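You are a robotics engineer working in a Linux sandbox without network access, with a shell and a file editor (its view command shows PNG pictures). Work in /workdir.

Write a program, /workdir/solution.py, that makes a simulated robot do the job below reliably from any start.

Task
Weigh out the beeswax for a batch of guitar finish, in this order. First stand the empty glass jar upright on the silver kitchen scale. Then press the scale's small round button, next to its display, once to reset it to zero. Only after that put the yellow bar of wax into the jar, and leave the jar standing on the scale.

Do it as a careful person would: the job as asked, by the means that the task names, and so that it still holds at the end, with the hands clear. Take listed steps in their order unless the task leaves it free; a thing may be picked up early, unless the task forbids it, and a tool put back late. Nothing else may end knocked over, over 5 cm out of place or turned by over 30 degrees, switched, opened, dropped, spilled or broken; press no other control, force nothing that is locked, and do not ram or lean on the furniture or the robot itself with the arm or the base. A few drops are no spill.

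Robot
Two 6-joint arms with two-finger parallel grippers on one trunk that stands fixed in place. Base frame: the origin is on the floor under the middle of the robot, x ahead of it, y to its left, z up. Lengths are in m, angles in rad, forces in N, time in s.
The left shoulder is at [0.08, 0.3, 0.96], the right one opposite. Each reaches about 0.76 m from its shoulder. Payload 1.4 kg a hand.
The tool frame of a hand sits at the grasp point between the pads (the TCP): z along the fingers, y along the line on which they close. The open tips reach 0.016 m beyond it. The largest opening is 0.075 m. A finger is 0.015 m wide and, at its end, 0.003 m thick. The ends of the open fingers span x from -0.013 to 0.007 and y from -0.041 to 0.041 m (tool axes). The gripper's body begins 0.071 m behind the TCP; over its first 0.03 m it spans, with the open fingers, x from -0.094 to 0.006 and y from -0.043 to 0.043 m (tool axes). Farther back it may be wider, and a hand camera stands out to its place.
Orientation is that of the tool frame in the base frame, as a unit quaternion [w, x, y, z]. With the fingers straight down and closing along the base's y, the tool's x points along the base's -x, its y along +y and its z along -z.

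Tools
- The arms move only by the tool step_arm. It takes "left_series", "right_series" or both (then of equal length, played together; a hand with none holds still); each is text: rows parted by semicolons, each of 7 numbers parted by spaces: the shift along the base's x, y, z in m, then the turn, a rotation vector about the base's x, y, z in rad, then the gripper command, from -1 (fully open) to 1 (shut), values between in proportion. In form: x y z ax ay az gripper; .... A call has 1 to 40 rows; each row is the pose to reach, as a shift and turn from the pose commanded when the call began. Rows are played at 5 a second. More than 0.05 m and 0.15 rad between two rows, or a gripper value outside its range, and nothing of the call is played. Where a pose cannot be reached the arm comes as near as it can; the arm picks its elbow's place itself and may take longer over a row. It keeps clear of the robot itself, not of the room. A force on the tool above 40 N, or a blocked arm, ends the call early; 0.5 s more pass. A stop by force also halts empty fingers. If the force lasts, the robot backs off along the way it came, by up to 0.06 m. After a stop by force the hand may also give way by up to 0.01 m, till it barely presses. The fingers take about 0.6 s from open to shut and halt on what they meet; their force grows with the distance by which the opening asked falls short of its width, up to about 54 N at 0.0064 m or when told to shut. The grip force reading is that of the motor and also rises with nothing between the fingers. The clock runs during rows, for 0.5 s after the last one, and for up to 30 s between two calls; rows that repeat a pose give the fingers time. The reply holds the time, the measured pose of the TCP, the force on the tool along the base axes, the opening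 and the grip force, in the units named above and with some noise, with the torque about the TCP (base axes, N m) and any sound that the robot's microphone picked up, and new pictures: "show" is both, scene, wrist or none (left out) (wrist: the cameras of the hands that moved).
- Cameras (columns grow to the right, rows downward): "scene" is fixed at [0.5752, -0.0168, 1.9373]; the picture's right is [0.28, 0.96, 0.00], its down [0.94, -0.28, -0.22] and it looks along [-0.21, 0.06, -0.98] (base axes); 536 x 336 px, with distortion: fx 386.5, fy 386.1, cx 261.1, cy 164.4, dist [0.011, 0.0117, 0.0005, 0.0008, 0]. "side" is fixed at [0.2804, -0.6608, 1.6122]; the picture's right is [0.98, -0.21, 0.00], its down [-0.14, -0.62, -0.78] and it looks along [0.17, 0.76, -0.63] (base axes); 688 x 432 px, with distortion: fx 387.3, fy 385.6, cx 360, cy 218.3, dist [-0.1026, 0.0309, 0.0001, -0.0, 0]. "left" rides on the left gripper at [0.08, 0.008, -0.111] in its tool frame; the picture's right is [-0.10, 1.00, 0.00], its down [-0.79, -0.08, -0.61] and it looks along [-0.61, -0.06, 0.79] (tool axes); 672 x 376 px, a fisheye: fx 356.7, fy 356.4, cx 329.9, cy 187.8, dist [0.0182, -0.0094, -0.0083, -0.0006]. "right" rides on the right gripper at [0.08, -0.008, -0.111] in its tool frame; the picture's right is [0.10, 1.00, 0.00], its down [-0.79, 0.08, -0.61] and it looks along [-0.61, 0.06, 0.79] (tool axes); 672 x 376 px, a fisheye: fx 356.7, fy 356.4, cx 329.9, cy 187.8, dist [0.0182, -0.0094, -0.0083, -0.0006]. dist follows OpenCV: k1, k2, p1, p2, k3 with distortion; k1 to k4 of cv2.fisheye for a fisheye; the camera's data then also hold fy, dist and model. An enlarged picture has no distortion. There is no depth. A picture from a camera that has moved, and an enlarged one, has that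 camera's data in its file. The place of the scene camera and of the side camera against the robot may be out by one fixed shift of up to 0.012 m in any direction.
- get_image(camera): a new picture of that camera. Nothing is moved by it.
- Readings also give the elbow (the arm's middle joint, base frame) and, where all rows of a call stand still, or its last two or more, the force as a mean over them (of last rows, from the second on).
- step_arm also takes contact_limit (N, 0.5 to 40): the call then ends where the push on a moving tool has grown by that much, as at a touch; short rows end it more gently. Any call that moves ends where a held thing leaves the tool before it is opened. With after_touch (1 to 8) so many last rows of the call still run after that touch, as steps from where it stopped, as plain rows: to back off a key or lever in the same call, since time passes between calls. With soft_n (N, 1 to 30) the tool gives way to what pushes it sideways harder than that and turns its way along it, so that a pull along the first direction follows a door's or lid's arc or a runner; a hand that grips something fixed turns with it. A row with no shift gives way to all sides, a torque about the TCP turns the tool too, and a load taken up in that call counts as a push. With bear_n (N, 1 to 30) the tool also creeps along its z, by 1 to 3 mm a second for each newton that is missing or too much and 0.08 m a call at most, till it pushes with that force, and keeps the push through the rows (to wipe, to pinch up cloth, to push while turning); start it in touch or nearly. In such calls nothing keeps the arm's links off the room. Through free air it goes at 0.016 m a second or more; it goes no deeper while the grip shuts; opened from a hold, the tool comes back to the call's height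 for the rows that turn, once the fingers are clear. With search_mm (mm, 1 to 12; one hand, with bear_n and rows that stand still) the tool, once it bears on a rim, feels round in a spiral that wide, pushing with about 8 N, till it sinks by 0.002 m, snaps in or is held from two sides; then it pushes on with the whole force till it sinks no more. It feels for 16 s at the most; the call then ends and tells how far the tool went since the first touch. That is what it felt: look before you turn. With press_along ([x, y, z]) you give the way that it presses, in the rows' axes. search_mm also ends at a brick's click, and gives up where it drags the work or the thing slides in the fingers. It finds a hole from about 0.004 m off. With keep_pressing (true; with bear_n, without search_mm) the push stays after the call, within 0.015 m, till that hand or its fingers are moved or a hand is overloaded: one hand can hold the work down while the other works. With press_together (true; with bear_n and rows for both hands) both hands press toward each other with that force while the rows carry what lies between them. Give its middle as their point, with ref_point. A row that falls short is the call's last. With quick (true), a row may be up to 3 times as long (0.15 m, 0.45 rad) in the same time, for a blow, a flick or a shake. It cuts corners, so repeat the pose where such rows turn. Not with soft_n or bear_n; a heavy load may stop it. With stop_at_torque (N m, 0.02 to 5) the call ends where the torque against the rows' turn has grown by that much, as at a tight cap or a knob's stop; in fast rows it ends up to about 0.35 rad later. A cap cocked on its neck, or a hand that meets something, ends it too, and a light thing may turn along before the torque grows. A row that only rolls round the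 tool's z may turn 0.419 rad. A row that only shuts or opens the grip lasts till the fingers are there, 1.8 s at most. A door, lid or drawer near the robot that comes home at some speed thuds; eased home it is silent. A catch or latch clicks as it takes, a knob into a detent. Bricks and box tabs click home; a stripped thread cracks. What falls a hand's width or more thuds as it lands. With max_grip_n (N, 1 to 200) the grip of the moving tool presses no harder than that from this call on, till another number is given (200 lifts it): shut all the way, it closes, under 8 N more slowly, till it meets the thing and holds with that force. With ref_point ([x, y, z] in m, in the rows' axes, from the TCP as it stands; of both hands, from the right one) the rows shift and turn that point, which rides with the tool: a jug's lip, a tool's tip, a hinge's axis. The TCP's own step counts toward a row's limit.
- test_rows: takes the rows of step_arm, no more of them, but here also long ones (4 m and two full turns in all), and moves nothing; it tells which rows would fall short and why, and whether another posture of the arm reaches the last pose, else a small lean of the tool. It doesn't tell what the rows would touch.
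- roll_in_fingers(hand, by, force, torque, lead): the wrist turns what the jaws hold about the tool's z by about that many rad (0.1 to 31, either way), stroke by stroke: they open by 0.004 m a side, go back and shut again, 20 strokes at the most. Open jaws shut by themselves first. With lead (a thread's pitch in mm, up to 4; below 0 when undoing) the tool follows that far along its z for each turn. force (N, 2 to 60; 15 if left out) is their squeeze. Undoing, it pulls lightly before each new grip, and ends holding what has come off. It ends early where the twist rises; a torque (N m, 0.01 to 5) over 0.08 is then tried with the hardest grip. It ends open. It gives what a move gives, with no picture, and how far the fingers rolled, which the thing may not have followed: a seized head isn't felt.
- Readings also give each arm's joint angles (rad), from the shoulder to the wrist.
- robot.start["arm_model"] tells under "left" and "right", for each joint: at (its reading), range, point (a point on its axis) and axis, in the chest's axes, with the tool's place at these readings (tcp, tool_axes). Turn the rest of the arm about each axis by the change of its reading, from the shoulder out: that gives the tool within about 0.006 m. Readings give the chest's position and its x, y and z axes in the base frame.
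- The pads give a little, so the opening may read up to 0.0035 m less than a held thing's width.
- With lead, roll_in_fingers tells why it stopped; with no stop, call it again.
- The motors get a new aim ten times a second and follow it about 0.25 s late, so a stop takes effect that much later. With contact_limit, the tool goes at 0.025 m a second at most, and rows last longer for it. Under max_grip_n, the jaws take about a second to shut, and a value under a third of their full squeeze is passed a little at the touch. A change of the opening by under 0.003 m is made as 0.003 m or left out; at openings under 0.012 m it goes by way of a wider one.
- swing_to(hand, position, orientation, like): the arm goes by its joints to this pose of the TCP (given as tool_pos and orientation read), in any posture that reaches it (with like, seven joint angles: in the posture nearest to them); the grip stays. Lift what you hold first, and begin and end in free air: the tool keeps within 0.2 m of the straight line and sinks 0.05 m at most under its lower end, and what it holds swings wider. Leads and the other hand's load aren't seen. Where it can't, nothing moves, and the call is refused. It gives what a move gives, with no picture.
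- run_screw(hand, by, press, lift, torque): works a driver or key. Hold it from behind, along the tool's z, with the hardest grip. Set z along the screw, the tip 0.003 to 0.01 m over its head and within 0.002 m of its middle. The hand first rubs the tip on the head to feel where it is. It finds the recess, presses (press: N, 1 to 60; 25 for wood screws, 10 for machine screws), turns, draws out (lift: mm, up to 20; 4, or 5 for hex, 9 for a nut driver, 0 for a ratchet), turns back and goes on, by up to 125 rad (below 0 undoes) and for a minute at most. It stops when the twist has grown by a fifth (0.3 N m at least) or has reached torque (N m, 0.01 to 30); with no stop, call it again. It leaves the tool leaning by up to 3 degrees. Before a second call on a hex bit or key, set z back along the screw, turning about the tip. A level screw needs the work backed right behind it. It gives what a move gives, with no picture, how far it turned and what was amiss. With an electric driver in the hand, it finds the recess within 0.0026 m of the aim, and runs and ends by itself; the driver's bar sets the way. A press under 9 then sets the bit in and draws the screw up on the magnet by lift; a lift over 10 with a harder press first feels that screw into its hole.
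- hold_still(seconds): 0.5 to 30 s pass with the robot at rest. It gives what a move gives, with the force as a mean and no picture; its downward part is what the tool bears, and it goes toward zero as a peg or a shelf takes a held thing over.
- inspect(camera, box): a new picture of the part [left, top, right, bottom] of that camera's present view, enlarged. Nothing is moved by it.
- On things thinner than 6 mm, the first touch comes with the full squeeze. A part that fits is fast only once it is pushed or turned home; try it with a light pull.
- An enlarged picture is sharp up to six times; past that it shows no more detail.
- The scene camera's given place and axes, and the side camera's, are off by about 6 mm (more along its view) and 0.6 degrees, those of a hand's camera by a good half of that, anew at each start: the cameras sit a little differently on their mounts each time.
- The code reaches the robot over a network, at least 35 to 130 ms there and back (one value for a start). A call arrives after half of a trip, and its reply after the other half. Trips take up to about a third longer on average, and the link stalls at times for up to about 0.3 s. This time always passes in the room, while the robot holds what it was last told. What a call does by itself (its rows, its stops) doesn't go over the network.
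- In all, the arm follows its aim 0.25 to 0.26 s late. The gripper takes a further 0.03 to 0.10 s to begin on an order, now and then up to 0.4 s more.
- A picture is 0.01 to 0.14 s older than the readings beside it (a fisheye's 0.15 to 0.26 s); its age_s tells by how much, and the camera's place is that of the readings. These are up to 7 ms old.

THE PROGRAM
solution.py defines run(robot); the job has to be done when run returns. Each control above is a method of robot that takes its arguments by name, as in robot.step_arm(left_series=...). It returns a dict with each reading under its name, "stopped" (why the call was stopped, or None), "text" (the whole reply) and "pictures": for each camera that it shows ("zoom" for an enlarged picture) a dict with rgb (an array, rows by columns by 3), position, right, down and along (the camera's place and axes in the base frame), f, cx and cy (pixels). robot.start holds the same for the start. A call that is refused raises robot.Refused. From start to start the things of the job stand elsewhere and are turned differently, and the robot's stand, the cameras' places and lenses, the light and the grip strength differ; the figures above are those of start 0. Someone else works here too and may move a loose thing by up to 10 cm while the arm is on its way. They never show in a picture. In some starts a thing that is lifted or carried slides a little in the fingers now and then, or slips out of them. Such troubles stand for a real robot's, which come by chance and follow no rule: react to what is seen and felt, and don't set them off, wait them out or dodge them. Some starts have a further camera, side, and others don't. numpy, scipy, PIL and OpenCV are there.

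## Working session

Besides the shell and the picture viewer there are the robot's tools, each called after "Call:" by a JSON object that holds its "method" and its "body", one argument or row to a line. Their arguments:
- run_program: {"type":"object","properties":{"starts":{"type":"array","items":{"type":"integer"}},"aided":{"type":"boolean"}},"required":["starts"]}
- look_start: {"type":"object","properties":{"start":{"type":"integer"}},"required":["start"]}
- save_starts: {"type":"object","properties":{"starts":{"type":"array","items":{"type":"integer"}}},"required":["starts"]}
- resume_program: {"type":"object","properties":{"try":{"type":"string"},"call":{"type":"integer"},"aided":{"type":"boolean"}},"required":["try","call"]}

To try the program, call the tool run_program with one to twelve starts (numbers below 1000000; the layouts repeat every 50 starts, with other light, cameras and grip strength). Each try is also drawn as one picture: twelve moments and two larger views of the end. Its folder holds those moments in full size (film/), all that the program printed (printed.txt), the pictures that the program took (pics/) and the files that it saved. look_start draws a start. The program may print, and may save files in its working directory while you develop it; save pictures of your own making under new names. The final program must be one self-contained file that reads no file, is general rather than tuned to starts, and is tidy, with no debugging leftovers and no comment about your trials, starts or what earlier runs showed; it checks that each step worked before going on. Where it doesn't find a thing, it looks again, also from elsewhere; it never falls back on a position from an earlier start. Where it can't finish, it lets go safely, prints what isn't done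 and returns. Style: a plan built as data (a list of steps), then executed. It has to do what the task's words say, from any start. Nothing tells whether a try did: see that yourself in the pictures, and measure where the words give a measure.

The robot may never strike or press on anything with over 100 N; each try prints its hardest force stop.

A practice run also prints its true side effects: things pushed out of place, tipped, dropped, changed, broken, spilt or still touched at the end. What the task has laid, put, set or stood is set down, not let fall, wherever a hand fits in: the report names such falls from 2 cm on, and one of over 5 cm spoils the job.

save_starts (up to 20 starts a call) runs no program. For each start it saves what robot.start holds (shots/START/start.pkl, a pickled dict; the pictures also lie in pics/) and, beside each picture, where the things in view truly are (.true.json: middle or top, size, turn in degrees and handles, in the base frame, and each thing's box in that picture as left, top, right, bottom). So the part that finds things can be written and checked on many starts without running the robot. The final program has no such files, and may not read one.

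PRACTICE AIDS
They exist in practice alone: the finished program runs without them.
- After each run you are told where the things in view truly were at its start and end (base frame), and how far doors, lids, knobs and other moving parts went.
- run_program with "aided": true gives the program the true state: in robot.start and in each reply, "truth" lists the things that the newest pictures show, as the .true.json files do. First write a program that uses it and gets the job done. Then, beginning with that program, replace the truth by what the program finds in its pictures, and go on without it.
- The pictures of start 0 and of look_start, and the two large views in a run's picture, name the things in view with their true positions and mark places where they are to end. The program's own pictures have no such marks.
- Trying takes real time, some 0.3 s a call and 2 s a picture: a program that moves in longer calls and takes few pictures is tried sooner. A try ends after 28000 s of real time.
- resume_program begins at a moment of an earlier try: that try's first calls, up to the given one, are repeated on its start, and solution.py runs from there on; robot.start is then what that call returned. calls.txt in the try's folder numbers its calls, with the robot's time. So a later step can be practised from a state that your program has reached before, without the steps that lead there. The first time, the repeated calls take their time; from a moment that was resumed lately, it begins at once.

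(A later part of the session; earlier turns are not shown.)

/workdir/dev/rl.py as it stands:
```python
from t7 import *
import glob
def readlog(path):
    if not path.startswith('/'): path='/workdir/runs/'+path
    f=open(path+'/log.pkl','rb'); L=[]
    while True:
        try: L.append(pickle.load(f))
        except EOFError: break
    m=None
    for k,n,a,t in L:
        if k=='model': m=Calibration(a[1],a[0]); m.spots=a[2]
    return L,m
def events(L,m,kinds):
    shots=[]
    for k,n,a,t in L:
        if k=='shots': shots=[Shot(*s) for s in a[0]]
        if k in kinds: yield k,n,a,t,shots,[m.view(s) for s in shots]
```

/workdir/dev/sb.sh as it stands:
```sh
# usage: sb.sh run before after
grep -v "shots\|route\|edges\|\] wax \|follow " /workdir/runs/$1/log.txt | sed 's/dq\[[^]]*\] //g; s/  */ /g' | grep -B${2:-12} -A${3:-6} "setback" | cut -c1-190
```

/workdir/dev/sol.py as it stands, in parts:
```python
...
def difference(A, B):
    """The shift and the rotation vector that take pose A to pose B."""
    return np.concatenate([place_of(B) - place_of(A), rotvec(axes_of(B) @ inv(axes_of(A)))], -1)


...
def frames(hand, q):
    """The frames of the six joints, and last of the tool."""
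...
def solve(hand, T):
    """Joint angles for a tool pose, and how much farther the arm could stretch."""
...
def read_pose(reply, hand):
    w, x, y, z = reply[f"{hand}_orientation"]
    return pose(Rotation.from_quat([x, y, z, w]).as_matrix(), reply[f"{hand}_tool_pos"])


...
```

```bash
cd /workdir; sh dev/sb.sh 010_start3 22 0; echo; sh dev/sb.sh 010_start14 32 0
```

```text
[306] call t=231.0 r n2 [ 601.8 -276.2 1021.9] F[11.3 -0.6 4.5] w52.5 g0.1 
[306] settle [-2.7 0.8 1.4 0.2 -0. 0.8]
[307] call t=231.9 r n1 [ 600.3 -274.7 1019.5] F[6.9 0.2 2.6] w52.5 g0.1 
[307] settle [-1.2 -0.7 3.7 -0.1 -0.4 -0.1]
[308] call t=232.7 r n1 [ 599.6 -275.6 1019.6] F[ 6.6 -0.2 1.7] w52.5 g0.0 
[308] settle [-0.5 0.2 3.6 -0.1 -0.4 -0. ]
[309] call t=233.5 r n1 [ 598.5 -275. 1023.1] F[ 5.8 -0.3 1.4] w52.5 g0.0 
[309] settle [ 0.6 -0.1 0.1 -0.1 -0.1 -0.2]
[313] spot wax 0.015 ok at [ 600.8 -275.3 935. ] moved [ 0.3 0.6 0. -0. -0. -1.2] up 0.0 | err [0.8 0.7 0. ] tilt 90 foot [0.9, 0.97]
[314] call t=236.9 r n4 [ 597. -274.3 1001.8] F[12.8 -0.8 3.4] w52.5 g0.1 
[314] settle [ 2.5 1.7 1.5 0. -0.4 -0.4]
[315] call t=237.7 r n1 [ 598.1 -273.6 1003. ] F[ 3.6 -1.4 0.9] w52.5 g0.1 
[315] settle [ 1.3 1. 0.4 -0.2 0.2 -0.3]
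[316] call t=238.5 r n1 [ 598.2 -273.3 1005.2] F[-2.2 -0.1 -1.2] w52.5 g0.0 
[316] settle [ 1.2 0.8 -1.8 -0.2 0.2 0. ]
[317] call t=239.4 r n1 [ 598.1 -272.3 1005.1] F[-1.7 -0.5 -2.1] w52.5 g0.1 
[317] settle [ 1.3 -0.2 -1.7 -0.1 0.2 0. ]
[318] call t=240.2 r n1 [ 599.1 -272.3 1007.4] F[-5.8 -0.6 -3.8] w52.5 g0.1 
[318] settle [ 0.3 -0.2 -4. 0.1 0.5 0. ]
[319] call t=241.0 r n1 [ 599.1 -272.6 1008.9] F[-7.8 -1.1 -2.9] w52.5 g0.1 
[319] settle [ 0.3 -0.3 -5.5 0.1 0.5 0. ]
[320] call t=241.8 r n1 [ 600. -272.9 1009.4] F[ 1. -0.1 1.8] w52.5 g0.1 
[320] setback something is in the fingers' way

[167] call t=121.2 l n8 [ 620.6 -46.2 1081.2] F[ 4.9 -2.9 0. ] w26.2 g0.1 
[168] call t=124.9 l n15 [ 261.6 278.6 1175.5] F[ 1.9 -2.6 2.1] w26.2 g0.1 
[168] settle [-1.6 2.4 1.3 -0.2 -0.2 0.1]
[169] call t=125.9 l n2 [ 261.5 278.7 1175.6] F[ 0.8 -2.1 -0.6] w26.2 g0.1 
[173] spot scale 0.015 ok at [671.3 -21.8 918. ] moved [0. 0. 0. 0. 0. 0.] up 0.0 | err [ 3.3 -0.8 9. ] tilt 0 foot [0.9, 0.918]
[177] spot jar 0.015 ok at [651.6 -23.9 973. ] moved [-0.7 0.3 0.1 -0.1 0.3 45.1] up 0.0 | err [ 2.6 -0.9 0. ] tilt 0 foot [0.918, 1.028]
[181] inside []
[184] spot wax 0.015 ok at [ 447.9 -208.9 912.5] moved [ 0.2 0.1 0. -0. -0. -0.2] up 0.0 | err [ 2.9 -0.9 0.5] tilt 0 foot [0.9, 0.925]
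[188] display (Counter({'##0': 4}),)
[188] step zero the scale
[189] call t=132.7 r n13 [576.3 -88.4 976.9] F[-4.8 -3.1 0.3] w0.0 g41.0 
[189] settle [ 0.7 6.3 -4.8 -0.1 0.5 0.3]
[190] call t=133.5 r n1 [576.5 -83.2 973.4] F[-11.4 -4.4 -4.8] w0.0 g40.9 
[190] settle [ 0.5 1.1 -1.2 -0.1 0. -0.1]
[194] spot scale 0.015 ok at [671.3 -21.2 918. ] moved [0. 0.5 0. 0. 0. 0.3] up 0.0 | err [ 3.3 -0.3 9. ] tilt 0 foot [0.9, 0.918]
[195] call t=135.5 r n3 [578.5 -81.7 964.7] F[ 0.5 -0.8 1.3] w0.0 g41.4 
[195] settle [-1.2 -0.4 -7. -0.3 0.3 0.1]
[196] call t=136.3 r n1 [577.6 -82.1 957.8] F[0.4 0.3 2.4] w0.0 g41.9 
[196] settle [-0.3 -0. -0.1 -0.1 -0.1 0.1]
[197] call t=137.5 r n3 [579. -81.4 945.1] F[0.6 0.3 2.6] w0.0 g40.8 
[197] settle [-1.8 -0.7 -1.9 -0.1 -0.1 0.1]
[198] call t=138.3 r n1 [577.5 -82.1 940.8] F[1.4 1.2 1.1] w0.0 g41.2 
[198] settle [-0.3 -0.1 2.4 0.1 -0.4 0.1]
[199] call t=139.1 r n1 [577.5 -82. 939.3] F[2. 0.9 1.1] w0.0 g41.3 
[199] settle [-0.3 -0.2 3.9 0.1 -0.3 0.1]
[200] call t=139.9 r n1 [577.6 -82.3 936.9] F[4.7 2.4 1. ] w0.0 g41.3 
[200] settle [-0.3 -0.2 6.3 0.1 -0.2 -0. ]
[201] call t=140.7 r n1 [577.4 -82. 937.3] F[2.9 1.2 0.2] w0.0 g41.4 
[201] settle [-0.2 -0.1 5.9 0.1 -0.2 -0. ]
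[202] call t=141.5 r n1 [577.5 -82. 937.4] F[ 0.6 0.7 -2.3] w0.0 g41.2 
[202] settle [-0.3 -0.2 5.8 0.1 -0.2 -0. ]
[203] call t=142.3 r n1 [576.3 -82.9 937.6] F[-4.8 -1.2 -3.2] w0.0 g40.9 
[203] setback something is in the fingers' way
--
[392] call t=294.7 r n2 [ 645.5 -28.4 1090.8] F[11.2 4.2 4. ] w24.5 g33.2 
[392] settle [-2.2 0.4 5.3 0.1 -0.4 0.3]
[393] call t=295.6 r n1 [ 645.4 -29.1 1089.4] F[-6.5 -2.8 -6.1] w24.5 g33.0 
[393] settle [-1.9 0.6 6.7 0.2 -0.6 0.3]
[394] call t=296.3 r n1 [ 642.8 -28.9 1094.9] F[8.2 2.3 2.1] w24.5 g33.0 
[394] settle [ 0.3 1.2 1.2 0.1 -0.1 0.3]
[395] call t=297.2 r n1 [ 642.5 -29.6 1101.6] F[5.4 3. 0.8] w24.5 g33.4 
[395] settle [ 1.3 0.4 -5.5 -0.3 0.3 -0.1]
[396] call t=298.0 r n1 [ 643.1 -27.9 1098.6] F[5. 1.1 2.2] w24.5 g33.0 
[397] call t=299.4 r n4 [ 646.7 -25.2 1083.8] F[-1.9 -0.5 -1.3] w24.5 g32.8 
[397] settle [ 0.2 -0.7 -9.8 -0.5 1. 0. ]
[398] call t=300.2 r n1 [ 646.1 -25.4 1071.2] F[5.1 1.5 2. ] w24.5 g32.7 
[398] settle [ 0.8 -0.6 2.8 0.1 -0.4 -0. ]
[399] call t=301.0 r n1 [ 646.1 -26.7 1075.3] F[-6.1 -3.3 -4. ] w24.5 g32.5 
[399] settle [ 1.2 -0.2 -1.3 0. -0.2 0. ]
[400] call t=301.9 r n1 [ 647.4 -27.5 1075.1] F[10.5 4.6 4.1] w24.5 g33.1 
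[400] settle [ 0.5 -0.7 -1.1 -0.1 0. -0.1]
[401] call t=303.4 r n4 [ 648.6 -25.2 1060.3] F[7. 3.4 2. ] w24.5 g33.2 
[401] settle [ 1. -0.7 -8.6 -0.5 0.7 -0.2]
[402] call t=304.1 r n1 [ 648.5 -25.3 1050.2] F[6.9 3.4 3.3] w24.5 g32.7 
[402] settle [ 1.2 -0.8 1.5 -0.1 -0.1 -0.2]
[403] call t=304.9 r n1 [ 649. -26.7 1050. ] F[-13.6 -4.7 -6.5] w24.5 g32.9 
[403] settle [ 1.2 -0.6 1.7 -0. -0.1 -0.2]
[404] call t=305.7 r n1 [ 650.9 -25.4 1053.4] F[3.2 1.3 0.2] w24.5 g33.2 
[404] settle [-0.9 -1.3 -1.7 -0.1 0.2 -0.2]
[405] call t=306.5 r n1 [ 651.1 -25.8 1047.6] F[7.7 2.9 3.3] w24.5 g32.7 
[405] settle [-1. -1.3 4.1 0.1 -0.2 -0.2]
[406] call t=307.4 r n1 [ 650.9 -26. 1048.7] F[7.1 3.4 1.9] w24.5 g33.0 
[406] settle [-1. -0.5 3. 0.2 -0.1 0.1]
[407] call t=308.1 r n1 [ 650.2 -26.1 1043.7] F[6.9 2.8 0.7] w24.5 g32.4 
[411] held wax ok at [ 651.4 -23. 1007.3] moved [-0.6 0.6 -0.2 -0.2 0.9 2.6] up 0.5 | err [3.4 0. 0.3] tilt 90 foot [0.972, 1.042]
[412] call t=312.1 r n14 [ 641.5 -31.9 1105.1] F[ 1.4 0.6 -2.4] w24.5 g33.2 
[412] setback the wax won't go all the way down
```

```bash
cd /workdir/dev; cat > r5.py <<'E'
from rl import *
L,m=readlog(sys.argv[1]); a0,a1=map(int,sys.argv[2:4]); ref=None
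np.set_printoptions(formatter={'float':lambda v:f'{v:6.1f}'})
for k,n,a,t in L:
    if k=='call' and a0<=n<=a1:
        for h,o in a[1].items():
            q=np.array(a[0][h+'_joint angles'])[[0,1,3,4,5,6]]; r=solve(h,read_pose(a[0],h))[0]
            if ref is not None: print(n,len(o),'d order',1000*(o[-1]-ref[0])[1:4],'d read',1000*(q-ref[1])[1:4],'read-order',1000*(q-o[-1])[1:4],'cart',(1000*difference(frames(h,o[-1])[-1],read_pose(a[0],h)))[[0,1,2,4]],'F',np.array(a[0][h+'_wrist_force']),'dt %.1f'%(a[0]['clock']-ref[2]))
            ref=o[-1],q,a[0]['clock']
E
python3 r5.py 010_start14 189 204; python3 r5.py 010_start14 392 408;  python3 r5.py 010_start3 306 320; grep -h "held\|^.*step" ../runs/010_start{0,5}/log.txt | cut -c1-170
```

```text
190 1 d order [  13.6  -13.5    4.6] d read [  17.0  -18.0    7.0] read-order [ -18.7   18.8   -6.8] cart [  -1.5   -3.7    4.0   -5.0] F [ -11.4   -4.4   -4.8] dt 0.8
195 3 d order [   1.2   55.4  -56.6] d read [   6.0   30.0  -40.0] read-order [ -13.9   -6.6    9.7] cart [   0.3   -2.3    9.8  -10.8] F [   0.5   -0.8    1.3] dt 2.0
196 1 d order [   1.4   12.0   -8.8] d read [   5.0   10.0   -8.0] read-order [ -10.3   -8.6   10.5] cart [   0.2   -2.4    7.1   -6.3] F [   0.4    0.3    2.4] dt 0.8
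197 3 d order [   4.3   50.5  -54.8] d read [   8.0   39.0  -46.0] read-order [  -6.6  -20.1   19.4] cart [   1.7   -1.7    8.9   -6.3] F [   0.6    0.3    2.6] dt 1.2
198 1 d order [  -5.5   14.1   -9.6] d read [   0.0   14.0   -9.0] read-order [  -1.1  -20.3   19.9] cart [   1.2   -1.9    5.8    0.1] F [   1.4    1.2    1.1] dt 0.8
199 1 d order [  -5.3    5.3   -4.4] d read [  -1.0    8.0   -8.0] read-order [   3.2  -17.5   16.3] cart [   1.4   -1.8    2.8    2.6] F [   2.0    0.9    1.1] dt 0.8
200 1 d order [  -4.8    0.4    1.1] d read [   0.0   13.0  -14.0] read-order [   8.0   -4.9    1.2] cart [   1.7   -2.0   -1.9    3.9] F [   4.7    2.4    1.0] dt 0.8
201 1 d order [  -4.5   -6.4    8.6] d read [   0.0    0.0    0.0] read-order [  12.5    1.6   -7.4] cart [   1.7   -1.6   -5.3    6.0] F [   2.9    1.2    0.2] dt 0.8
202 1 d order [  -4.1   -6.2    7.9] d read [  -2.0   -2.0    1.0] read-order [  14.6    5.8  -14.3] cart [   1.9   -1.5   -8.7    8.0] F [   0.6    0.7   -2.3] dt 0.8
203 1 d order [  -3.7   -0.7    2.0] d read [   2.0   -5.0   14.0] read-order [  20.3    1.4   -2.3] cart [   0.9   -2.3  -10.5   17.9] F [  -4.8   -1.2   -3.2] dt 0.8
204 25 d order [  52.6 -622.9  522.6] d read [  33.0 -641.0  534.0] read-order [   0.8  -16.6    9.0] cart [  -0.4   -0.9    3.7   -4.9] F [  -5.8   -3.3   -4.8] dt 5.6
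393 1 d order [  -5.5   -0.6    2.5] d read [   1.0   -1.0    3.0] read-order [  27.8  -10.1   23.0] cart [   1.5   -1.6  -17.4   36.0] F [  -6.5   -2.8   -6.1] dt 0.9
394 1 d order [  -5.6   -1.6    0.7] d read [ -21.0   22.0  -10.0] read-order [  12.4   13.5   12.2] cart [   0.1   -1.8  -15.9   33.4] F [   8.2    2.3    2.1] dt 0.7
395 1 d order [   4.1   -8.2    2.7] d read [   2.0  -26.0   16.0] read-order [  10.3   -4.3   25.5] cart [  -0.4   -3.3   -9.6   27.7] F [   5.4    3.0    0.8] dt 0.9
396 1 d order [   2.4    6.2   -4.6] d read [   0.0   16.0  -16.0] read-order [   7.9    5.5   14.1] cart [  -0.6   -1.8   -9.3   24.1] F [   5.0    1.1    2.2] dt 0.8
397 4 d order [  33.4    1.6    2.5] d read [  38.0  -31.0   16.0] read-order [  12.5  -27.2   27.6] cart [  -0.8   -0.8   -2.0   11.7] F [  -1.9   -0.5   -1.3] dt 1.4
398 1 d order [   3.0    9.3   -0.1] d read [   2.0   31.0   -7.0] read-order [  11.5   -5.4   20.8] cart [  -1.5   -0.6   -8.8   25.3] F [   5.1    1.5    2.0] dt 0.8
399 1 d order [   1.7   -7.5    2.3] d read [   4.0  -21.0   14.0] read-order [  13.7  -18.9   32.5] cart [  -1.9   -1.6   -6.4   26.2] F [  -6.1   -3.3   -4.0] dt 0.8
400 1 d order [  -1.2    7.2   -8.0] d read [  -4.0    7.0   -9.0] read-order [  11.0  -19.2   31.5] cart [  -1.4   -2.2   -5.8   24.0] F [  10.5    4.6    4.1] dt 0.9
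401 4 d order [  25.8   16.0   -4.3] d read [  18.0   14.0   -7.0] read-order [   3.2  -21.2   28.8] cart [  -2.4   -1.0    1.7   12.0] F [   7.0    3.4    2.0] dt 1.5
402 1 d order [   5.8    3.5   -0.3] d read [   1.0   26.0  -11.0] read-order [  -1.6    1.2   18.0] cart [  -3.1   -0.6   -3.2   19.1] F [   6.9    3.4    3.3] dt 0.7
403 1 d order [   5.7  -13.8    7.3] d read [   4.0   -5.0    4.0] read-order [  -3.3   10.1   14.7] cart [  -3.4   -1.6   -4.3   20.2] F [ -13.6   -4.7   -6.5] dt 0.8
404 1 d order [   7.2  -17.1    9.0] d read [  19.0  -45.0   19.0] read-order [   8.4  -17.9   24.8] cart [  -2.2    0.1   -1.9   15.2] F [   3.2    1.3    0.2] dt 0.8
405 1 d order [  -6.6   14.4   -5.3] d read [  -2.0   20.0  -10.0] read-order [  13.0  -12.3   20.0] cart [  -1.5    0.5   -6.7   20.8] F [   7.7    2.9    3.3] dt 0.8
406 1 d order [  -6.4    3.9   -0.3] d read [   0.0   -5.0    3.0] read-order [  19.4  -21.2   23.3] cart [  -1.1    1.0   -8.1   21.6] F [   7.1    3.4    1.9] dt 0.9
407 1 d order [  -4.1    1.5    1.0] d read [  -1.0   18.0   -5.0] read-order [  22.6   -4.7   17.4] cart [  -1.2    1.2  -14.9   32.3] F [   6.9    2.8    0.7] dt 0.7
307 1 d order [  -5.4    5.3    2.4] d read [   0.0    7.0    1.0] read-order [  15.3   -9.0   -4.0] cart [   3.0   -0.9   -4.4    6.2] F [   6.9    0.2    2.6] dt 0.9
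308 1 d order [  -6.2    2.5   -0.0] d read [   0.0    0.0    4.0] read-order [  21.5  -11.5   -0.0] cart [   3.0   -1.4   -6.6   10.8] F [   6.6   -0.2    1.7] dt 0.8
309 1 d order [  -4.6    0.5   -0.3] d read [  -9.0    3.0    0.0] read-order [  17.1   -9.1    0.3] cart [   2.2   -0.9   -5.3    9.6] F [   5.8   -0.3    1.4] dt 0.8
314 4 d order [ -23.1  118.3 -102.8] d read [ -23.0  119.0  -93.0] read-order [  17.2   -8.4   10.1] cart [   0.2   -0.8   -6.7   15.4] F [  12.8   -0.8    3.4] dt 3.4
315 1 d order [   1.4   -3.3   -4.6] d read [  -9.0   16.0  -22.0] read-order [   6.8   10.9   -7.3] cart [  -0.1   -1.2   -6.4    9.4] F [   3.6   -1.4    0.9] dt 0.8
316 1 d order [   5.1   -9.8    5.4] d read [   0.0   -7.0    5.0] read-order [   1.8   13.7   -7.7] cart [  -0.8   -1.5   -4.4    6.3] F [  -2.2   -0.1   -1.2] dt 0.8
317 1 d order [   5.7   -6.1    2.9] d read [   0.0    0.0    0.0] read-order [  -3.9   19.9  -10.6] cart [  -1.7   -1.0   -3.4    3.8] F [  -1.7   -0.5   -2.1] dt 0.9
318 1 d order [   6.3   -7.4    3.9] d read [   0.0   -9.0    3.0] read-order [ -10.2   18.3  -11.5] cart [  -1.5   -0.9   -0.1   -2.9] F [  -5.8   -0.6   -3.8] dt 0.8
319 1 d order [   5.0   -0.4    0.3] d read [   2.0   -7.0    6.0] read-order [ -13.2   11.6   -5.8] cart [  -1.7   -1.0    3.8   -7.6] F [  -7.8   -1.1   -2.9] dt 0.8
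320 1 d order [   4.4    4.2   -3.8] d read [   0.0    0.0   -4.0] read-order [ -17.6    7.4   -6.0] cart [  -1.0   -1.1    7.6  -17.1] F [   1.0   -0.1    1.8] dt 0.8
[0] step calibrate the arms and cameras
[58] step find the scale, the jar and the wax
[102] step stand the jar on the scale
[127] held jar  ok at [489.9 294.  991.9] moved [ 1.   3.   2.   2.  -0.6 -0. ] up 2.1 | err [-3.1  2.   0.9] tilt 2 foot [0.935, 1.048]
[138] held jar  ok at [539.   -2.7 989.8] moved [ 4.9 -2.3 -0.9 -1.  -2.5  0. ] up 2.5 | err [-2.   2.3  0.8] tilt 2 foot [0.933, 1.046]
[153] held jar  ok at [528.4  -2.5 974.2] moved [-0.5 -1.   0.5 -0.3  0.6  0. ] up 0.5 | err [-2.6  1.5  1.2] tilt 0 foot [0.918, 1.028]
[176] step zero the scale
[217] step stand the wax on end
[245] held wax  ok at [ 478.4 -311.4  947.8] moved [ 1.6  0.2  3.3 -0.5 -1.   0.5] up 2.7 | err [-1.6  1.6  1.8] tilt 2 foot [0.932, 0.959]
[253] held wax  ok at [ 498.8 -301.2  960.6] moved [-1.  -2.8  0.4  1.7 -1.1 -0.5] up 3.0 | err [-2.2 -0.2  1.6] tilt 89 foot [0.924, 0.995]
[262] held wax  ok at [ 523.  -298.9  961.9] moved [ 0.2  0.6  0.2 -0.3  0.4  0.2] up 0.8 | err [-2.   0.1  0.9] tilt 90 foot [0.926, 0.997]
[273] held wax  ok at [ 525.7 -299.7  936.1] moved [ 0.3 -0.  -0.  -0.1  0.   0.1] up 0.4 | err [-1.3  0.3  1.1] tilt 91 foot [0.9, 0.971]
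[297] step lower the wax into the jar
[318] call t=234.2 r n7 [ 525.6 -299.8 1004.4] dq[ -1.6  -0.1  36.6 -33.4   3.7  -0. ] F[-0.7 -0.8  0.3] w0.0 g41.5  stopped in row 6 (right hand): the held thing left th
[318] setback a move ended early (stopped in row 6 (right hand): the held thing left the tool; the commanded pose is now the measured one)
[342] step lower the wax into the jar
[361] held wax  ok at [ 520.6 -296.1  970.5] moved [ 1.   0.3  2.4 -0.5 -1.1  0.4] up 0.8 | err [-2.4  0.9  0.5] tilt 90 foot [0.935, 1.005]
[370] held wax  ok at [ 518.1  -11.4 1083.6] moved [ 0.5  0.7  0.6  0.8  1.1 -0.3] up 11.4 | err [-1.9  1.6 -0.4] tilt 89 foot [1.045, 1.123]
[389] held wax  ok at [531.3   0.7 977.3] moved [-0.5  0.  -0.  -0.4 -0.1  1.5] up 0.5 | err [-2.7  0.7  0.3] tilt 90 foot [0.942, 1.012]
[0] step calibrate the arms and cameras
[56] step find the scale, the jar and the wax
[96] step stand the jar on the scale
[118] held jar  ok at [367.4 236.6 988.3] moved [-1.  -0.5  0.  -0.3  0.   0. ] up 0.4 | err [-4.6  0.6  0.3] tilt 1 foot [0.933, 1.044]
[132] held jar  ok at [436.1 -60.9 988.8] moved [-1.5  0.5 -1.   0.3  0.9 -0. ] up 1.0 | err [-3.9  0.1 -0.2] tilt 0 foot [0.933, 1.044]
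[138] held jar  ok at [438.1 -62.7 973.9] moved [ 0.5  0.   0.5  0.  -0.6  0. ] up 0.6 | err [-3.9  0.3  0.9] tilt 1 foot [0.918, 1.029]
[160] step zero the scale
[200] step stand the wax on end
[222] held wax  ok at [ 494.2 -351.   948. ] moved [ 0.5  1.   1.2 -1.   1.5 -0.5] up 1.6 | err [-3.8  1.   0. ] tilt 0 foot [0.935, 0.96]
[231] held wax  ok at [ 501.2 -351.7  959. ] moved [ 1.  -2.3 -3.5  1.6  0.1 -0.5] up 2.0 | err [-3.8  0.3 -0. ] tilt 88 foot [0.923, 0.994]
[241] held wax  ok at [ 499.1 -350.1  935.5] moved [ 0.3  0.3  0.1  0.4 -0.6  0. ] up 0.1 | err [-3.9  0.9  0.5] tilt 90 foot [0.9, 0.971]
[264] step lower the wax into the jar
[283] call t=220.7 r n7 [ 497.3 -351.9 1013. ] dq[ -1.2 -13.4  35.8 -28.1  -1.9  -2.3] F[ 1.3 -0.9  0.3] w0.0 g0.0  stopped in row 6 (right hand): the held thing left the
[283] setback a move ended early (stopped in row 6 (right hand): the held thing left the tool; the commanded pose is now the measured one)
[306] step lower the wax into the jar
[329] call t=263.5 r n7 [ 495.8 -353.8 1017.8] dq[-0.6 -8.2  5.5 -0.7 -2.2  0.9] F[-0.2  1.4 -0.2] w0.0 g0.1  stopped in row 7 (right hand): the held thing left the tool;
[329] setback a move ended early (stopped in row 7 (right hand): the held thing left the tool; the commanded pose is now the measured one)
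[352] step lower the wax into the jar
[381] held wax  ok at [ 480.3 -352.6  969.6] moved [-1.8  0.5 -1.5 -0.6  0.2  0.3] up 0.9 | err [-2.7  1.4 -0.4] tilt 90 foot [0.935, 1.005]
[391] held wax  ok at [ 423.1  -73.8 1081. ] moved [ 0.  -0.1  0.2 -0.1 -0.4  1.2] up 13.8 | err [-3.9  1.2  0. ] tilt 84 foot [1.041, 1.121]
[401] held wax  ok at [439.  -61.8 969.7] moved [0.  0.8 0.1 0.8 0.5 1.7] up 0.9 | err [-3.   0.2  0.7] tilt 90 foot [0.934, 1.005]
```

```bash
cd /workdir; wc -l dev/parts/*.py; cat dev/parts/50_rig.py; cat dev/parts/70_job.py
```

```text
  188 dev/parts/10_geometry.py
   88 dev/parts/20_view.py
  133 dev/parts/30_calib.py
  192 dev/parts/40_find.py
  126 dev/parts/50_rig.py
  221 dev/parts/60_plan.py
  297 dev/parts/70_job.py
 1245 total
# ------------------------------------------------------------------------------ the robot

BRISK, CALM, GENTLE = (0.035, 0.1), (0.02, 0.07), (0.006, 0.04)  # shift and turn per row
MOST_LEAD = np.repeat([0.012, 0.04], 3)
GRIP_FORCE = 35


def straight(A, B, count):
    return nudged(A, np.outer(np.linspace(0, 1, count), difference(A, B)))


def sizes(steps):
    """The lengths of the shift and of the turn in pose differences."""
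    return norm(np.reshape(steps, (*np.shape(steps)[:-1], 2, 3)), axis=-1)


def paced(hand, joints, pace):
    """Rows of joint angles along a path, as far apart as the pace allows."""
    def spread(path, marks, count):
        return np.column_stack([np.interp(np.linspace(0, marks[-1], count), marks, q) for q in path.T])

    dense = spread(joints, np.arange(len(joints)), 200)
    tools = frames(hand, dense)[-1]
    rows = np.append(0, np.cumsum((sizes(difference(tools[:-1], tools[1:])) / pace).max(1) + 1e-6))
    return spread(dense, rows, int(rows[-1]) + 2)[1:]


class Rig:
    """The arms and cameras, addressed by their true poses."""

    def __init__(self, robot):
        self.robot, self.reply, self.cameras = robot, robot.start, robot.start["pictures"]
        self.ordered = {hand: self._read(hand) for hand in SIDE}
        self.driven = dict(self.ordered)  # the joint angles behind the gears' backlash
        self.lead = {hand: np.zeros(6) for hand in SIDE}  # how far orders must go beyond the aim
        self.jaws = {hand: self.opening(hand) for hand in SIDE}
        self.sounds = ""
        self.model = Calibration({hand: inv(read_pose(self.reply, hand)) @ given_pose(self.cameras[hand])
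                                  for hand in SIDE})

    def _read(self, hand):
        return solve(hand, read_pose(self.reply, hand))[0]

    def at(self, hand):
        return self.model.true_pose(hand, self.driven[hand])

    def opening(self, hand):
        return self.reply[f"{hand}_grip_width"]

    def _series(self, hand, joints):
        tools = frames(hand, joints)[-1]
        rows = difference(frames(hand, self.ordered[hand])[-1], tools)
        grip = np.clip(1 - 2 * self.jaws[hand] / OPEN, -1, 1)
        return ";".join(" ".join(f"{v:.5f}" for v in [*row, grip]) for row in rows)

    def play(self, orders, **options):
        """Play rows of joint angles, for one hand or both."""
        length = max(map(len, orders.values()))
        for numbers in np.array_split(np.arange(length), (length + 39) // 40):
            parts = {hand: np.take(rows, numbers, 0, mode="clip") for hand, rows in orders.items()}
            series = {f"{hand}_series": self._series(hand, part) for hand, part in parts.items()}
            self.reply = self.robot.step_arm(**series, **options)
            note("call", self.reply, orders, options)
            self.sounds += self.reply.get("heard", "")
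            trouble = self.reply["stopped"] or next((key for key in self.reply if "out of reach" in key), None)
            for hand in SIDE:
                read = self._read(hand)
                self.driven[hand] = np.clip(self.driven[hand], read - BACKLASH, read + BACKLASH)
                if hand in parts:
                    self.ordered[hand] = read if trouble else parts[hand][-1]
            if trouble:
                raise Setback(f"a move ended early ({trouble})")

    def follow(self, paths, pace):
        """Move one hand or both through true poses."""
        orders = {}
        for hand, path in paths.items():
            joints = np.clip(self.model.joints(hand, nudged(path, self.lead[hand]))[0], JOINT_LOW, JOINT_HIGH)
            orders[hand] = paced(hand, np.vstack([self.ordered[hand], joints]), pace)
        self.play(orders)

    def settle(self, hand, goal, within):
        """Order more and more until the soft joints have got there. Returns the distance left."""
        before = self.lead[hand]
        for _ in range(6):
            left = difference(self.at(hand), goal)
            note("settle", left * ([1000] * 3 + [57.3] * 3))
            if (sizes(left) < (within, 15 * within)).all():
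                break
            self.lead[hand] = np.clip(self.lead[hand] + 0.6 * left, before - MOST_LEAD, before + MOST_LEAD)
            self.follow({hand: goal[None]}, GENTLE)
        return norm(place_of(goal) - place_of(self.at(hand)))

    def pause(self, *hands, rows=2, **options):
        self.play({hand: [self.ordered[hand]] * rows for hand in hands}, **options)

    def set_jaws(self, hand, opening):
        self.jaws[hand] = opening
        self.pause(hand, rows=4, max_grip_n=GRIP_FORCE)

    def enlarge(self, camera, box):
        picture = self.robot.inspect(camera=camera, box=[int(v) for v in box])["pictures"]["zoom"]
        return Shot(camera, picture, self.driven.get(camera))

    def close_ups(self, point, radius, cameras):
        """Enlarged shots of what lies around a point, from those cameras that face it."""
        shots = []
        for camera in cameras:
            lens = self.cameras[camera]
            seen = apply(inv(self.model.camera_pose(camera, lens, self.driven.get(camera))), point)
            angle = np.arctan2(norm(seen[:2]), seen[2])
            out = angle if lens.get("model") == "fisheye" else np.tan(angle)
            out *= 1 + lens.get("dist", [0])[0] * out ** 2
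            middle = lens["f"] * out * unit(seen[:2]) + [lens["cx"], lens["cy"]]
            half = lens["f"] * np.arctan2(radius, norm(seen) if camera in SIDE else seen[2])
            low, high = np.maximum(middle - half, 0), np.minimum(middle + half, np.shape(lens["rgb"])[1::-1])
            if angle < 1.1 and (high - low > 0.7 * half).all():
                shots.append(self.enlarge(camera, [*low, *high]))
        return shots

    def views(self, point, radius):
        shots = self.close_ups(point, radius, self.cameras)
        note("shots", shots)
        return [self.model.view(shot) for shot in shots]


# ------------------------------------------------------------------------------ the job

# Tool poses of the left hand as (x, y, z, heading, lean, roll); the right hand mirrors them.
ASIDE = (0.20, 0.42, 1.08, 0.7, 0.35, 0.0)
WATCHING = (0.26, 0.28, 1.17, -0.35, 0.8, 0.0)
SURVEY = [(0.36, 0.21, 1.11, -1.2, 0.8, -1.5), (0.49, 0.32, 1.10, -0.8, 1.0, -1.4),
          (0.52, 0.23, 1.10, -0.5, 0.9, -1.4), (0.45, 0.18, 1.08, -0.4, 0.45, 0.0),
          (0.40, 0.20, 1.09, 0.8, 0.9, 0.6), (0.50, 0.20, 1.09, 0.6, 0.9, 0.7),
          (0.33, 0.26, 1.13, 0.2, 0.8, 1.5), (0.52, 0.34, 1.11, -0.5, 0.7, 1.4),
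          (0.50, 0.31, 1.13, -0.7, 0.9, 1.2), (0.36, 0.28, 1.08, -0.3, 0.55, 0.0), WATCHING]
ABOVE_ALL = 1.08

NEAR, AROUND, WIDE = 0.015, 0.12, 0.22  # how far from a guess a look reaches

Load = namedtuple("Load", "hand name hold width")


def stance(hand, x, y, z, heading, lean, roll):
    return aim((x, SIDE[hand] * y, z), SIDE[hand] * heading, lean, SIDE[hand] * roll)


class Job:
    """What the robot knows about the job, and the actions that the plan is made of."""

    def __init__(self, robot):
        self.rig, self.scene, self.load = Rig(robot), None, None
        self.pressed = self.tared = self.filled = False

    # -- looking

    def spot(self, name, guess, reach):
        """Look for a thing within reach of a guess, and note its pose if it clearly shows."""
        thing = THINGS[name]
        views = self.rig.views(apply(guess, thing.middle), thing.radius + reach)
        T, clear = thing.find(views, guess, reach, self.scene.floor) if views else (guess, False)
        note("spot", name, guess, reach, T, clear)
        if clear and reach > NEAR:
            return self.spot(name, T, NEAR)
        if clear:
            self.scene.poses[name] = T
        return clear

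    def glance(self, name):
        """Look for a thing where it was last seen, and around there."""
        return any(self.spot(name, self.scene.poses[name], reach) for reach in (NEAR, AROUND))

    def confirm(self, name):
        """Look at a thing again, and give the attempt up if it has been moved."""
        before = self.scene.poses[name]
        if not self.glance(name) or (sizes(difference(before, self.scene.poses[name])) > (0.008, 0.15)).any():
            raise Setback(f"the {name} isn't where it was")

    def take_stock(self):
        """Look at all things again and read the display. What doesn't show is forgotten."""
        rig, poses = self.rig, self.scene.poses
        for name in THINGS:
            if name == "wax":
                self.filled = "jar" in poses and wax_shows_in(rig.views(apply(poses["jar"], 0.04 * UP), 0.06), poses["jar"])
            if name in poses and (name == "wax" and self.filled or not self.glance(name)):
                del poses[name]
        views = rig.views(apply(poses["scale"], DISPLAY_AT), 0.05) if "scale" in poses else []
        readings = Counter(filter(None, (read_display(view, poses["scale"]) for view in views)))
        reading = max(readings, key=readings.get, default="")
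        if self.pressed and (reading == "0" or "click" in rig.sounds and len(reading) < 3):
            self.tared = True
        note("display", poses.get("scale"), readings)

    def holding(self):
        return self.load is not None and abs(self.rig.opening(self.load.hand) - self.load.width) < 0.004

    def check_load(self):
        """Make sure that the load is still held, and measure how it sits. Returns its pose."""
        hand, name, hold, _ = self.load
        if not self.holding():
            raise Setback(f"the {name} isn't between the fingers")
        thing, tool = THINGS[name], self.rig.at(hand)
        expected = tool @ inv(hold)
        T, clear = thing.follow(self.rig.views(apply(expected, thing.middle), thing.radius + 0.01), expected, tool)
        note("held", name, expected, tool, T, clear)
        if clear:
            self.load = self.load._replace(hold=inv(T) @ tool)
        return T if clear else expected

    # -- moving

    def take_stance(self, numbers):
        self.rig.follow({hand: stance(hand, *numbers)[None] for hand in SIDE}, BRISK)
        self.rig.pause(*SIDE)

    def travel(self, hand, goal, within=0.003):
        points, radii = hand_shape(self.load.width if self.load else self.rig.jaws[hand])
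        if self.load:
            points = np.vstack([points, apply(inv(self.load.hold), THINGS[self.load.name].surface)])
            radii = np.pad(radii, (0, len(points) - len(radii)))
        path = self.scene.route(hand, self.rig.at(hand), goal, (points, radii), self.load and self.load.name)
        self.rig.follow({hand: path}, CALM if self.load else BRISK)
        self.rig.settle(hand, goal, within)

    def descend(self, hand, path):
        """Go down a path that `Scene.rise` gave, in stages. Tells whether the hand got to its foot."""
        for part in np.array_split(path[-2::-1], min(int(np.ptp(path[:, 2, 3]) / 0.021) + 1, 4)):
            self.rig.follow({hand: part}, GENTLE)
            if self.rig.settle(hand, part[-1], 0.0015) > 0.004:
                return False
        return True

    def pick(self, name, families, choices):
        rig, scene = self.rig, self.scene
        _, hand, take, hold, width, rig.jaws[hand] = carry = scene.best_carry(name, families, choices)
        note("carry", carry)
        for height in (0.09, 0.04):
            self.travel(hand, scene.rise(hand, scene.poses[name] @ take, height)[-1])
            self.confirm(name)
        if not self.descend(hand, scene.rise(hand, scene.poses[name] @ take, 0.04)):
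            raise Setback("something is in the fingers' way")
        self.load = Load(hand, name, hold, width)
        rig.set_jaws(hand, 0)
        if not self.holding():
            raise Setback(f"the fingers missed the {name}")
        path = scene.rise(hand, rig.at(hand), 0.036)
        rig.follow({hand: path}, GENTLE)
        rig.settle(hand, path[-1], 0.003)

    def way_down(self, choices):
        """For the load as it now sits: the best goal, the path that rises from it, and the opening there."""
        hand, name, hold, width = self.load
        for goals in choices:
            detour = sizes(difference(self.rig.at(hand) @ inv(hold), goals.poses)) @ (3, 0.3)
            cost, _, number = self.scene.best_pair(hand, name, hold[None], [0], width,
                                                   goals._replace(costs=goals.costs + detour))
            if np.isfinite(cost):
                goal = goals.poses[number]
                note("goal", goal, cost)
                return goal, self.scene.rise(hand, goal @ hold, goals.hover - goal[2, 3]), width + goals.release
        raise Setback(f"the {name} can't be put down as it is held")

    def put(self, choices, target):
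        rig, (hand, name, *_) = self.rig, self.load
        for round_ in range(4):
            self.check_load()
            goal, path, opening = self.way_down(choices(self.scene))
            arrived = round_ and (sizes(difference(rig.at(hand), path[-1])) < (0.012, 0.2)).all()
            self.travel(hand, path[-1])
            if arrived:
                break
            if not self.glance(target):
                raise Setback(f"the {target} isn't where it was")
        try:
            self.descend(hand, path)
            if self.check_load()[2, 3] > goal[2, 3] + 0.007:
                raise Setback(f"the {name} won't go all the way down")
        except Setback:
            rig.follow({hand: path[path[:, 2, 3] >= min(rig.at(hand)[2, 3], path[-1, 2, 3])]}, GENTLE)
            raise
        self.release(opening)

    def release(self, opening):
        hand, name, hold, _ = self.load
        self.scene.poses[name], self.load = self.rig.at(hand) @ inv(hold), None
        self.rig.set_jaws(hand, opening)
        self.rig.lead[hand] = np.zeros(6)

    def withdraw(self):
        """Lower whatever is still held onto what lies below it, let go and draw the hands back."""
        rig, scene = self.rig, self.scene
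        if self.holding():
            hand, name, hold, _ = self.load
            surface = apply(rig.at(hand) @ inv(hold), THINGS[name].surface)
            drop = np.min(surface[:, 2] - scene.floor(surface[:, :2]))
            self.descend(hand, straight(shift(-drop * UP) @ rig.at(hand), rig.at(hand), 13))
        if self.load:
            self.release(max(rig.opening(self.load.hand), self.load.width) + 0.012)
        for hand in SIDE:
            home = stance(hand, *WATCHING)
            if norm(place_of(home) - place_of(rig.at(hand))) > 0.03:
                rig.follow({hand: scene.rise(hand, rig.at(hand), max(ABOVE_ALL - rig.at(hand)[2, 3], 0))}, GENTLE)
                self.travel(hand, home, 0.01)
                rig.pause(hand)

    def recover(self):
        """After an attempt: unless a load is still held, get the hands clear and see how things stand."""
        if self.scene and not self.holding():
            self.withdraw()
            self.take_stock()

    # -- the plan's actions

    def survey(self):
        rig, shots = self.rig, []
        rig.follow({hand: shift([max(1.03 - rig.at(hand)[2, 3], 0) * UP]) @ rig.at(hand) for hand in SIDE}, BRISK)
        self.take_stance(ASIDE)
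        for camera in sorted(set(rig.cameras) - set(SIDE)):
            for point in grid([0.48, 0.78], [-0.25, 0.05, 0.35], [BENCH]):
                shots += rig.close_ups(point, 0.17, [camera])
        for numbers in SURVEY:
            self.take_stance(numbers)
            shots += [rig.enlarge(hand, [115, 0, 555, 300]) for hand in SIDE]
        note("shots", shots)
        rig.model, bench_spots = calibrate(shots, rig.model.mounts)
        note("model", dict(rig.model.errors), rig.model.mounts, bench_spots)
        self.scene = Scene(rig.model, bench_spots)

    def search(self):
        """Look all over the bench for the things that are missing, if need be from several viewpoints."""
        for numbers in (WATCHING, SURVEY[-2], SURVEY[4], ASIDE):
            self.take_stance(numbers)
            if all(any(self.spot(name, shift((0.55, y, BENCH)), WIDE) for y in THINGS[name].haunts)
                   for name in self.missing()):
                return
        raise Setback(f"the {self.missing()[0]} is nowhere to be seen")

    def move_jar(self):
        if not self.load:
            self.pick("jar", jar_grasps(), jar_goals(self.scene))
        self.put(jar_goals, "scale")

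    def move_wax(self):
        if not self.load:
            self.pick("wax", wax_grasps(self.scene.poses["wax"]), wax_goals(self.scene))
        self.put(wax_goals, "jar")

    def press_button(self):
        """One stroke with the shut fingertips: deeper and deeper until the click, and a little beyond."""
        rig, scene = self.rig, self.scene
        hand, press = button_press(scene)
        rig.jaws[hand] = 0
        self.travel(hand, scene.rise(hand, scene.poses["scale"] @ press, 0.035)[-1])
        self.confirm("scale")
        touch = scene.poses["scale"] @ press
        if not self.descend(hand, scene.rise(hand, shift(0.006 * UP) @ touch, 0.029)):
            raise Setback("something is in the fingers' way")
        self.pressed, rig.sounds = True, ""
        for depth in np.arange(0.007, 0.04, 0.007):
            rig.follow({hand: shift([-depth * UP]) @ touch}, GENTLE)
            note("press", depth, difference(touch, rig.at(hand)))
            if "click" in rig.sounds:
                rig.follow({hand: shift([-(depth + 0.005) * UP] * 2) @ touch}, GENTLE)
                break
        rig.follow({hand: shift([0.015 * UP]) @ touch}, CALM)

    # -- the plan's checks

    def calibrated(self):
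        return self.scene is not None

    def missing(self):
        return [name for name in THINGS if name not in self.scene.poses and not (name == "wax" and self.filled)]

    def all_found(self):
        return not self.missing()

    def jar_on_scale(self):
        return norm(place_of(self.scene.poses["jar"]) - place_of(self.scene.poses["scale"])) < 0.03

    def zeroed(self):
        return self.tared

    def wax_on_end(self):
        return self.filled or abs(self.scene.poses["wax"][2, 0]) > 0.9

    def wax_in_jar(self):
        return self.filled


Step = namedtuple("Step", "name act done attempts")
PLAN = [
    Step("calibrate the arms and cameras", Job.survey, Job.calibrated, 2),
    Step("find the scale, the jar and the wax", Job.search, Job.all_found, 4),
    Step("stand the jar on the scale", Job.move_jar, Job.jar_on_scale, 7),
    Step("zero the scale", Job.press_button, Job.zeroed, 3),
    Step("stand the wax on end", Job.move_wax, Job.wax_on_end, 9),
    Step("lower the wax into the jar", Job.move_wax, Job.wax_in_jar, 7),
]


def run(robot):
    """Keep working on the first step of the plan whose result doesn't show."""
    def attempt(name, action):
        try:
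            action(job)
        except (Setback, robot.Refused) as why:
            print(f"Setback ({name}): {why}")
            note("setback", str(why))

    job, tries = Job(robot), Counter()
    while left := list(itertools.dropwhile(lambda step: step.done(job), PLAN)):
        step = left[0]
        if tries[step] == step.attempts:
            if job.calibrated():
                attempt("let go", Job.withdraw)
            print("Not done:", "; ".join(step.name for step in left))
            return
        tries[step] += 1
        note("step", step.name)
        attempt(step.name, step.act)
        attempt("draw back", Job.recover)
    print("Done: the jar stands on the zeroed scale, with the wax in it.")
```

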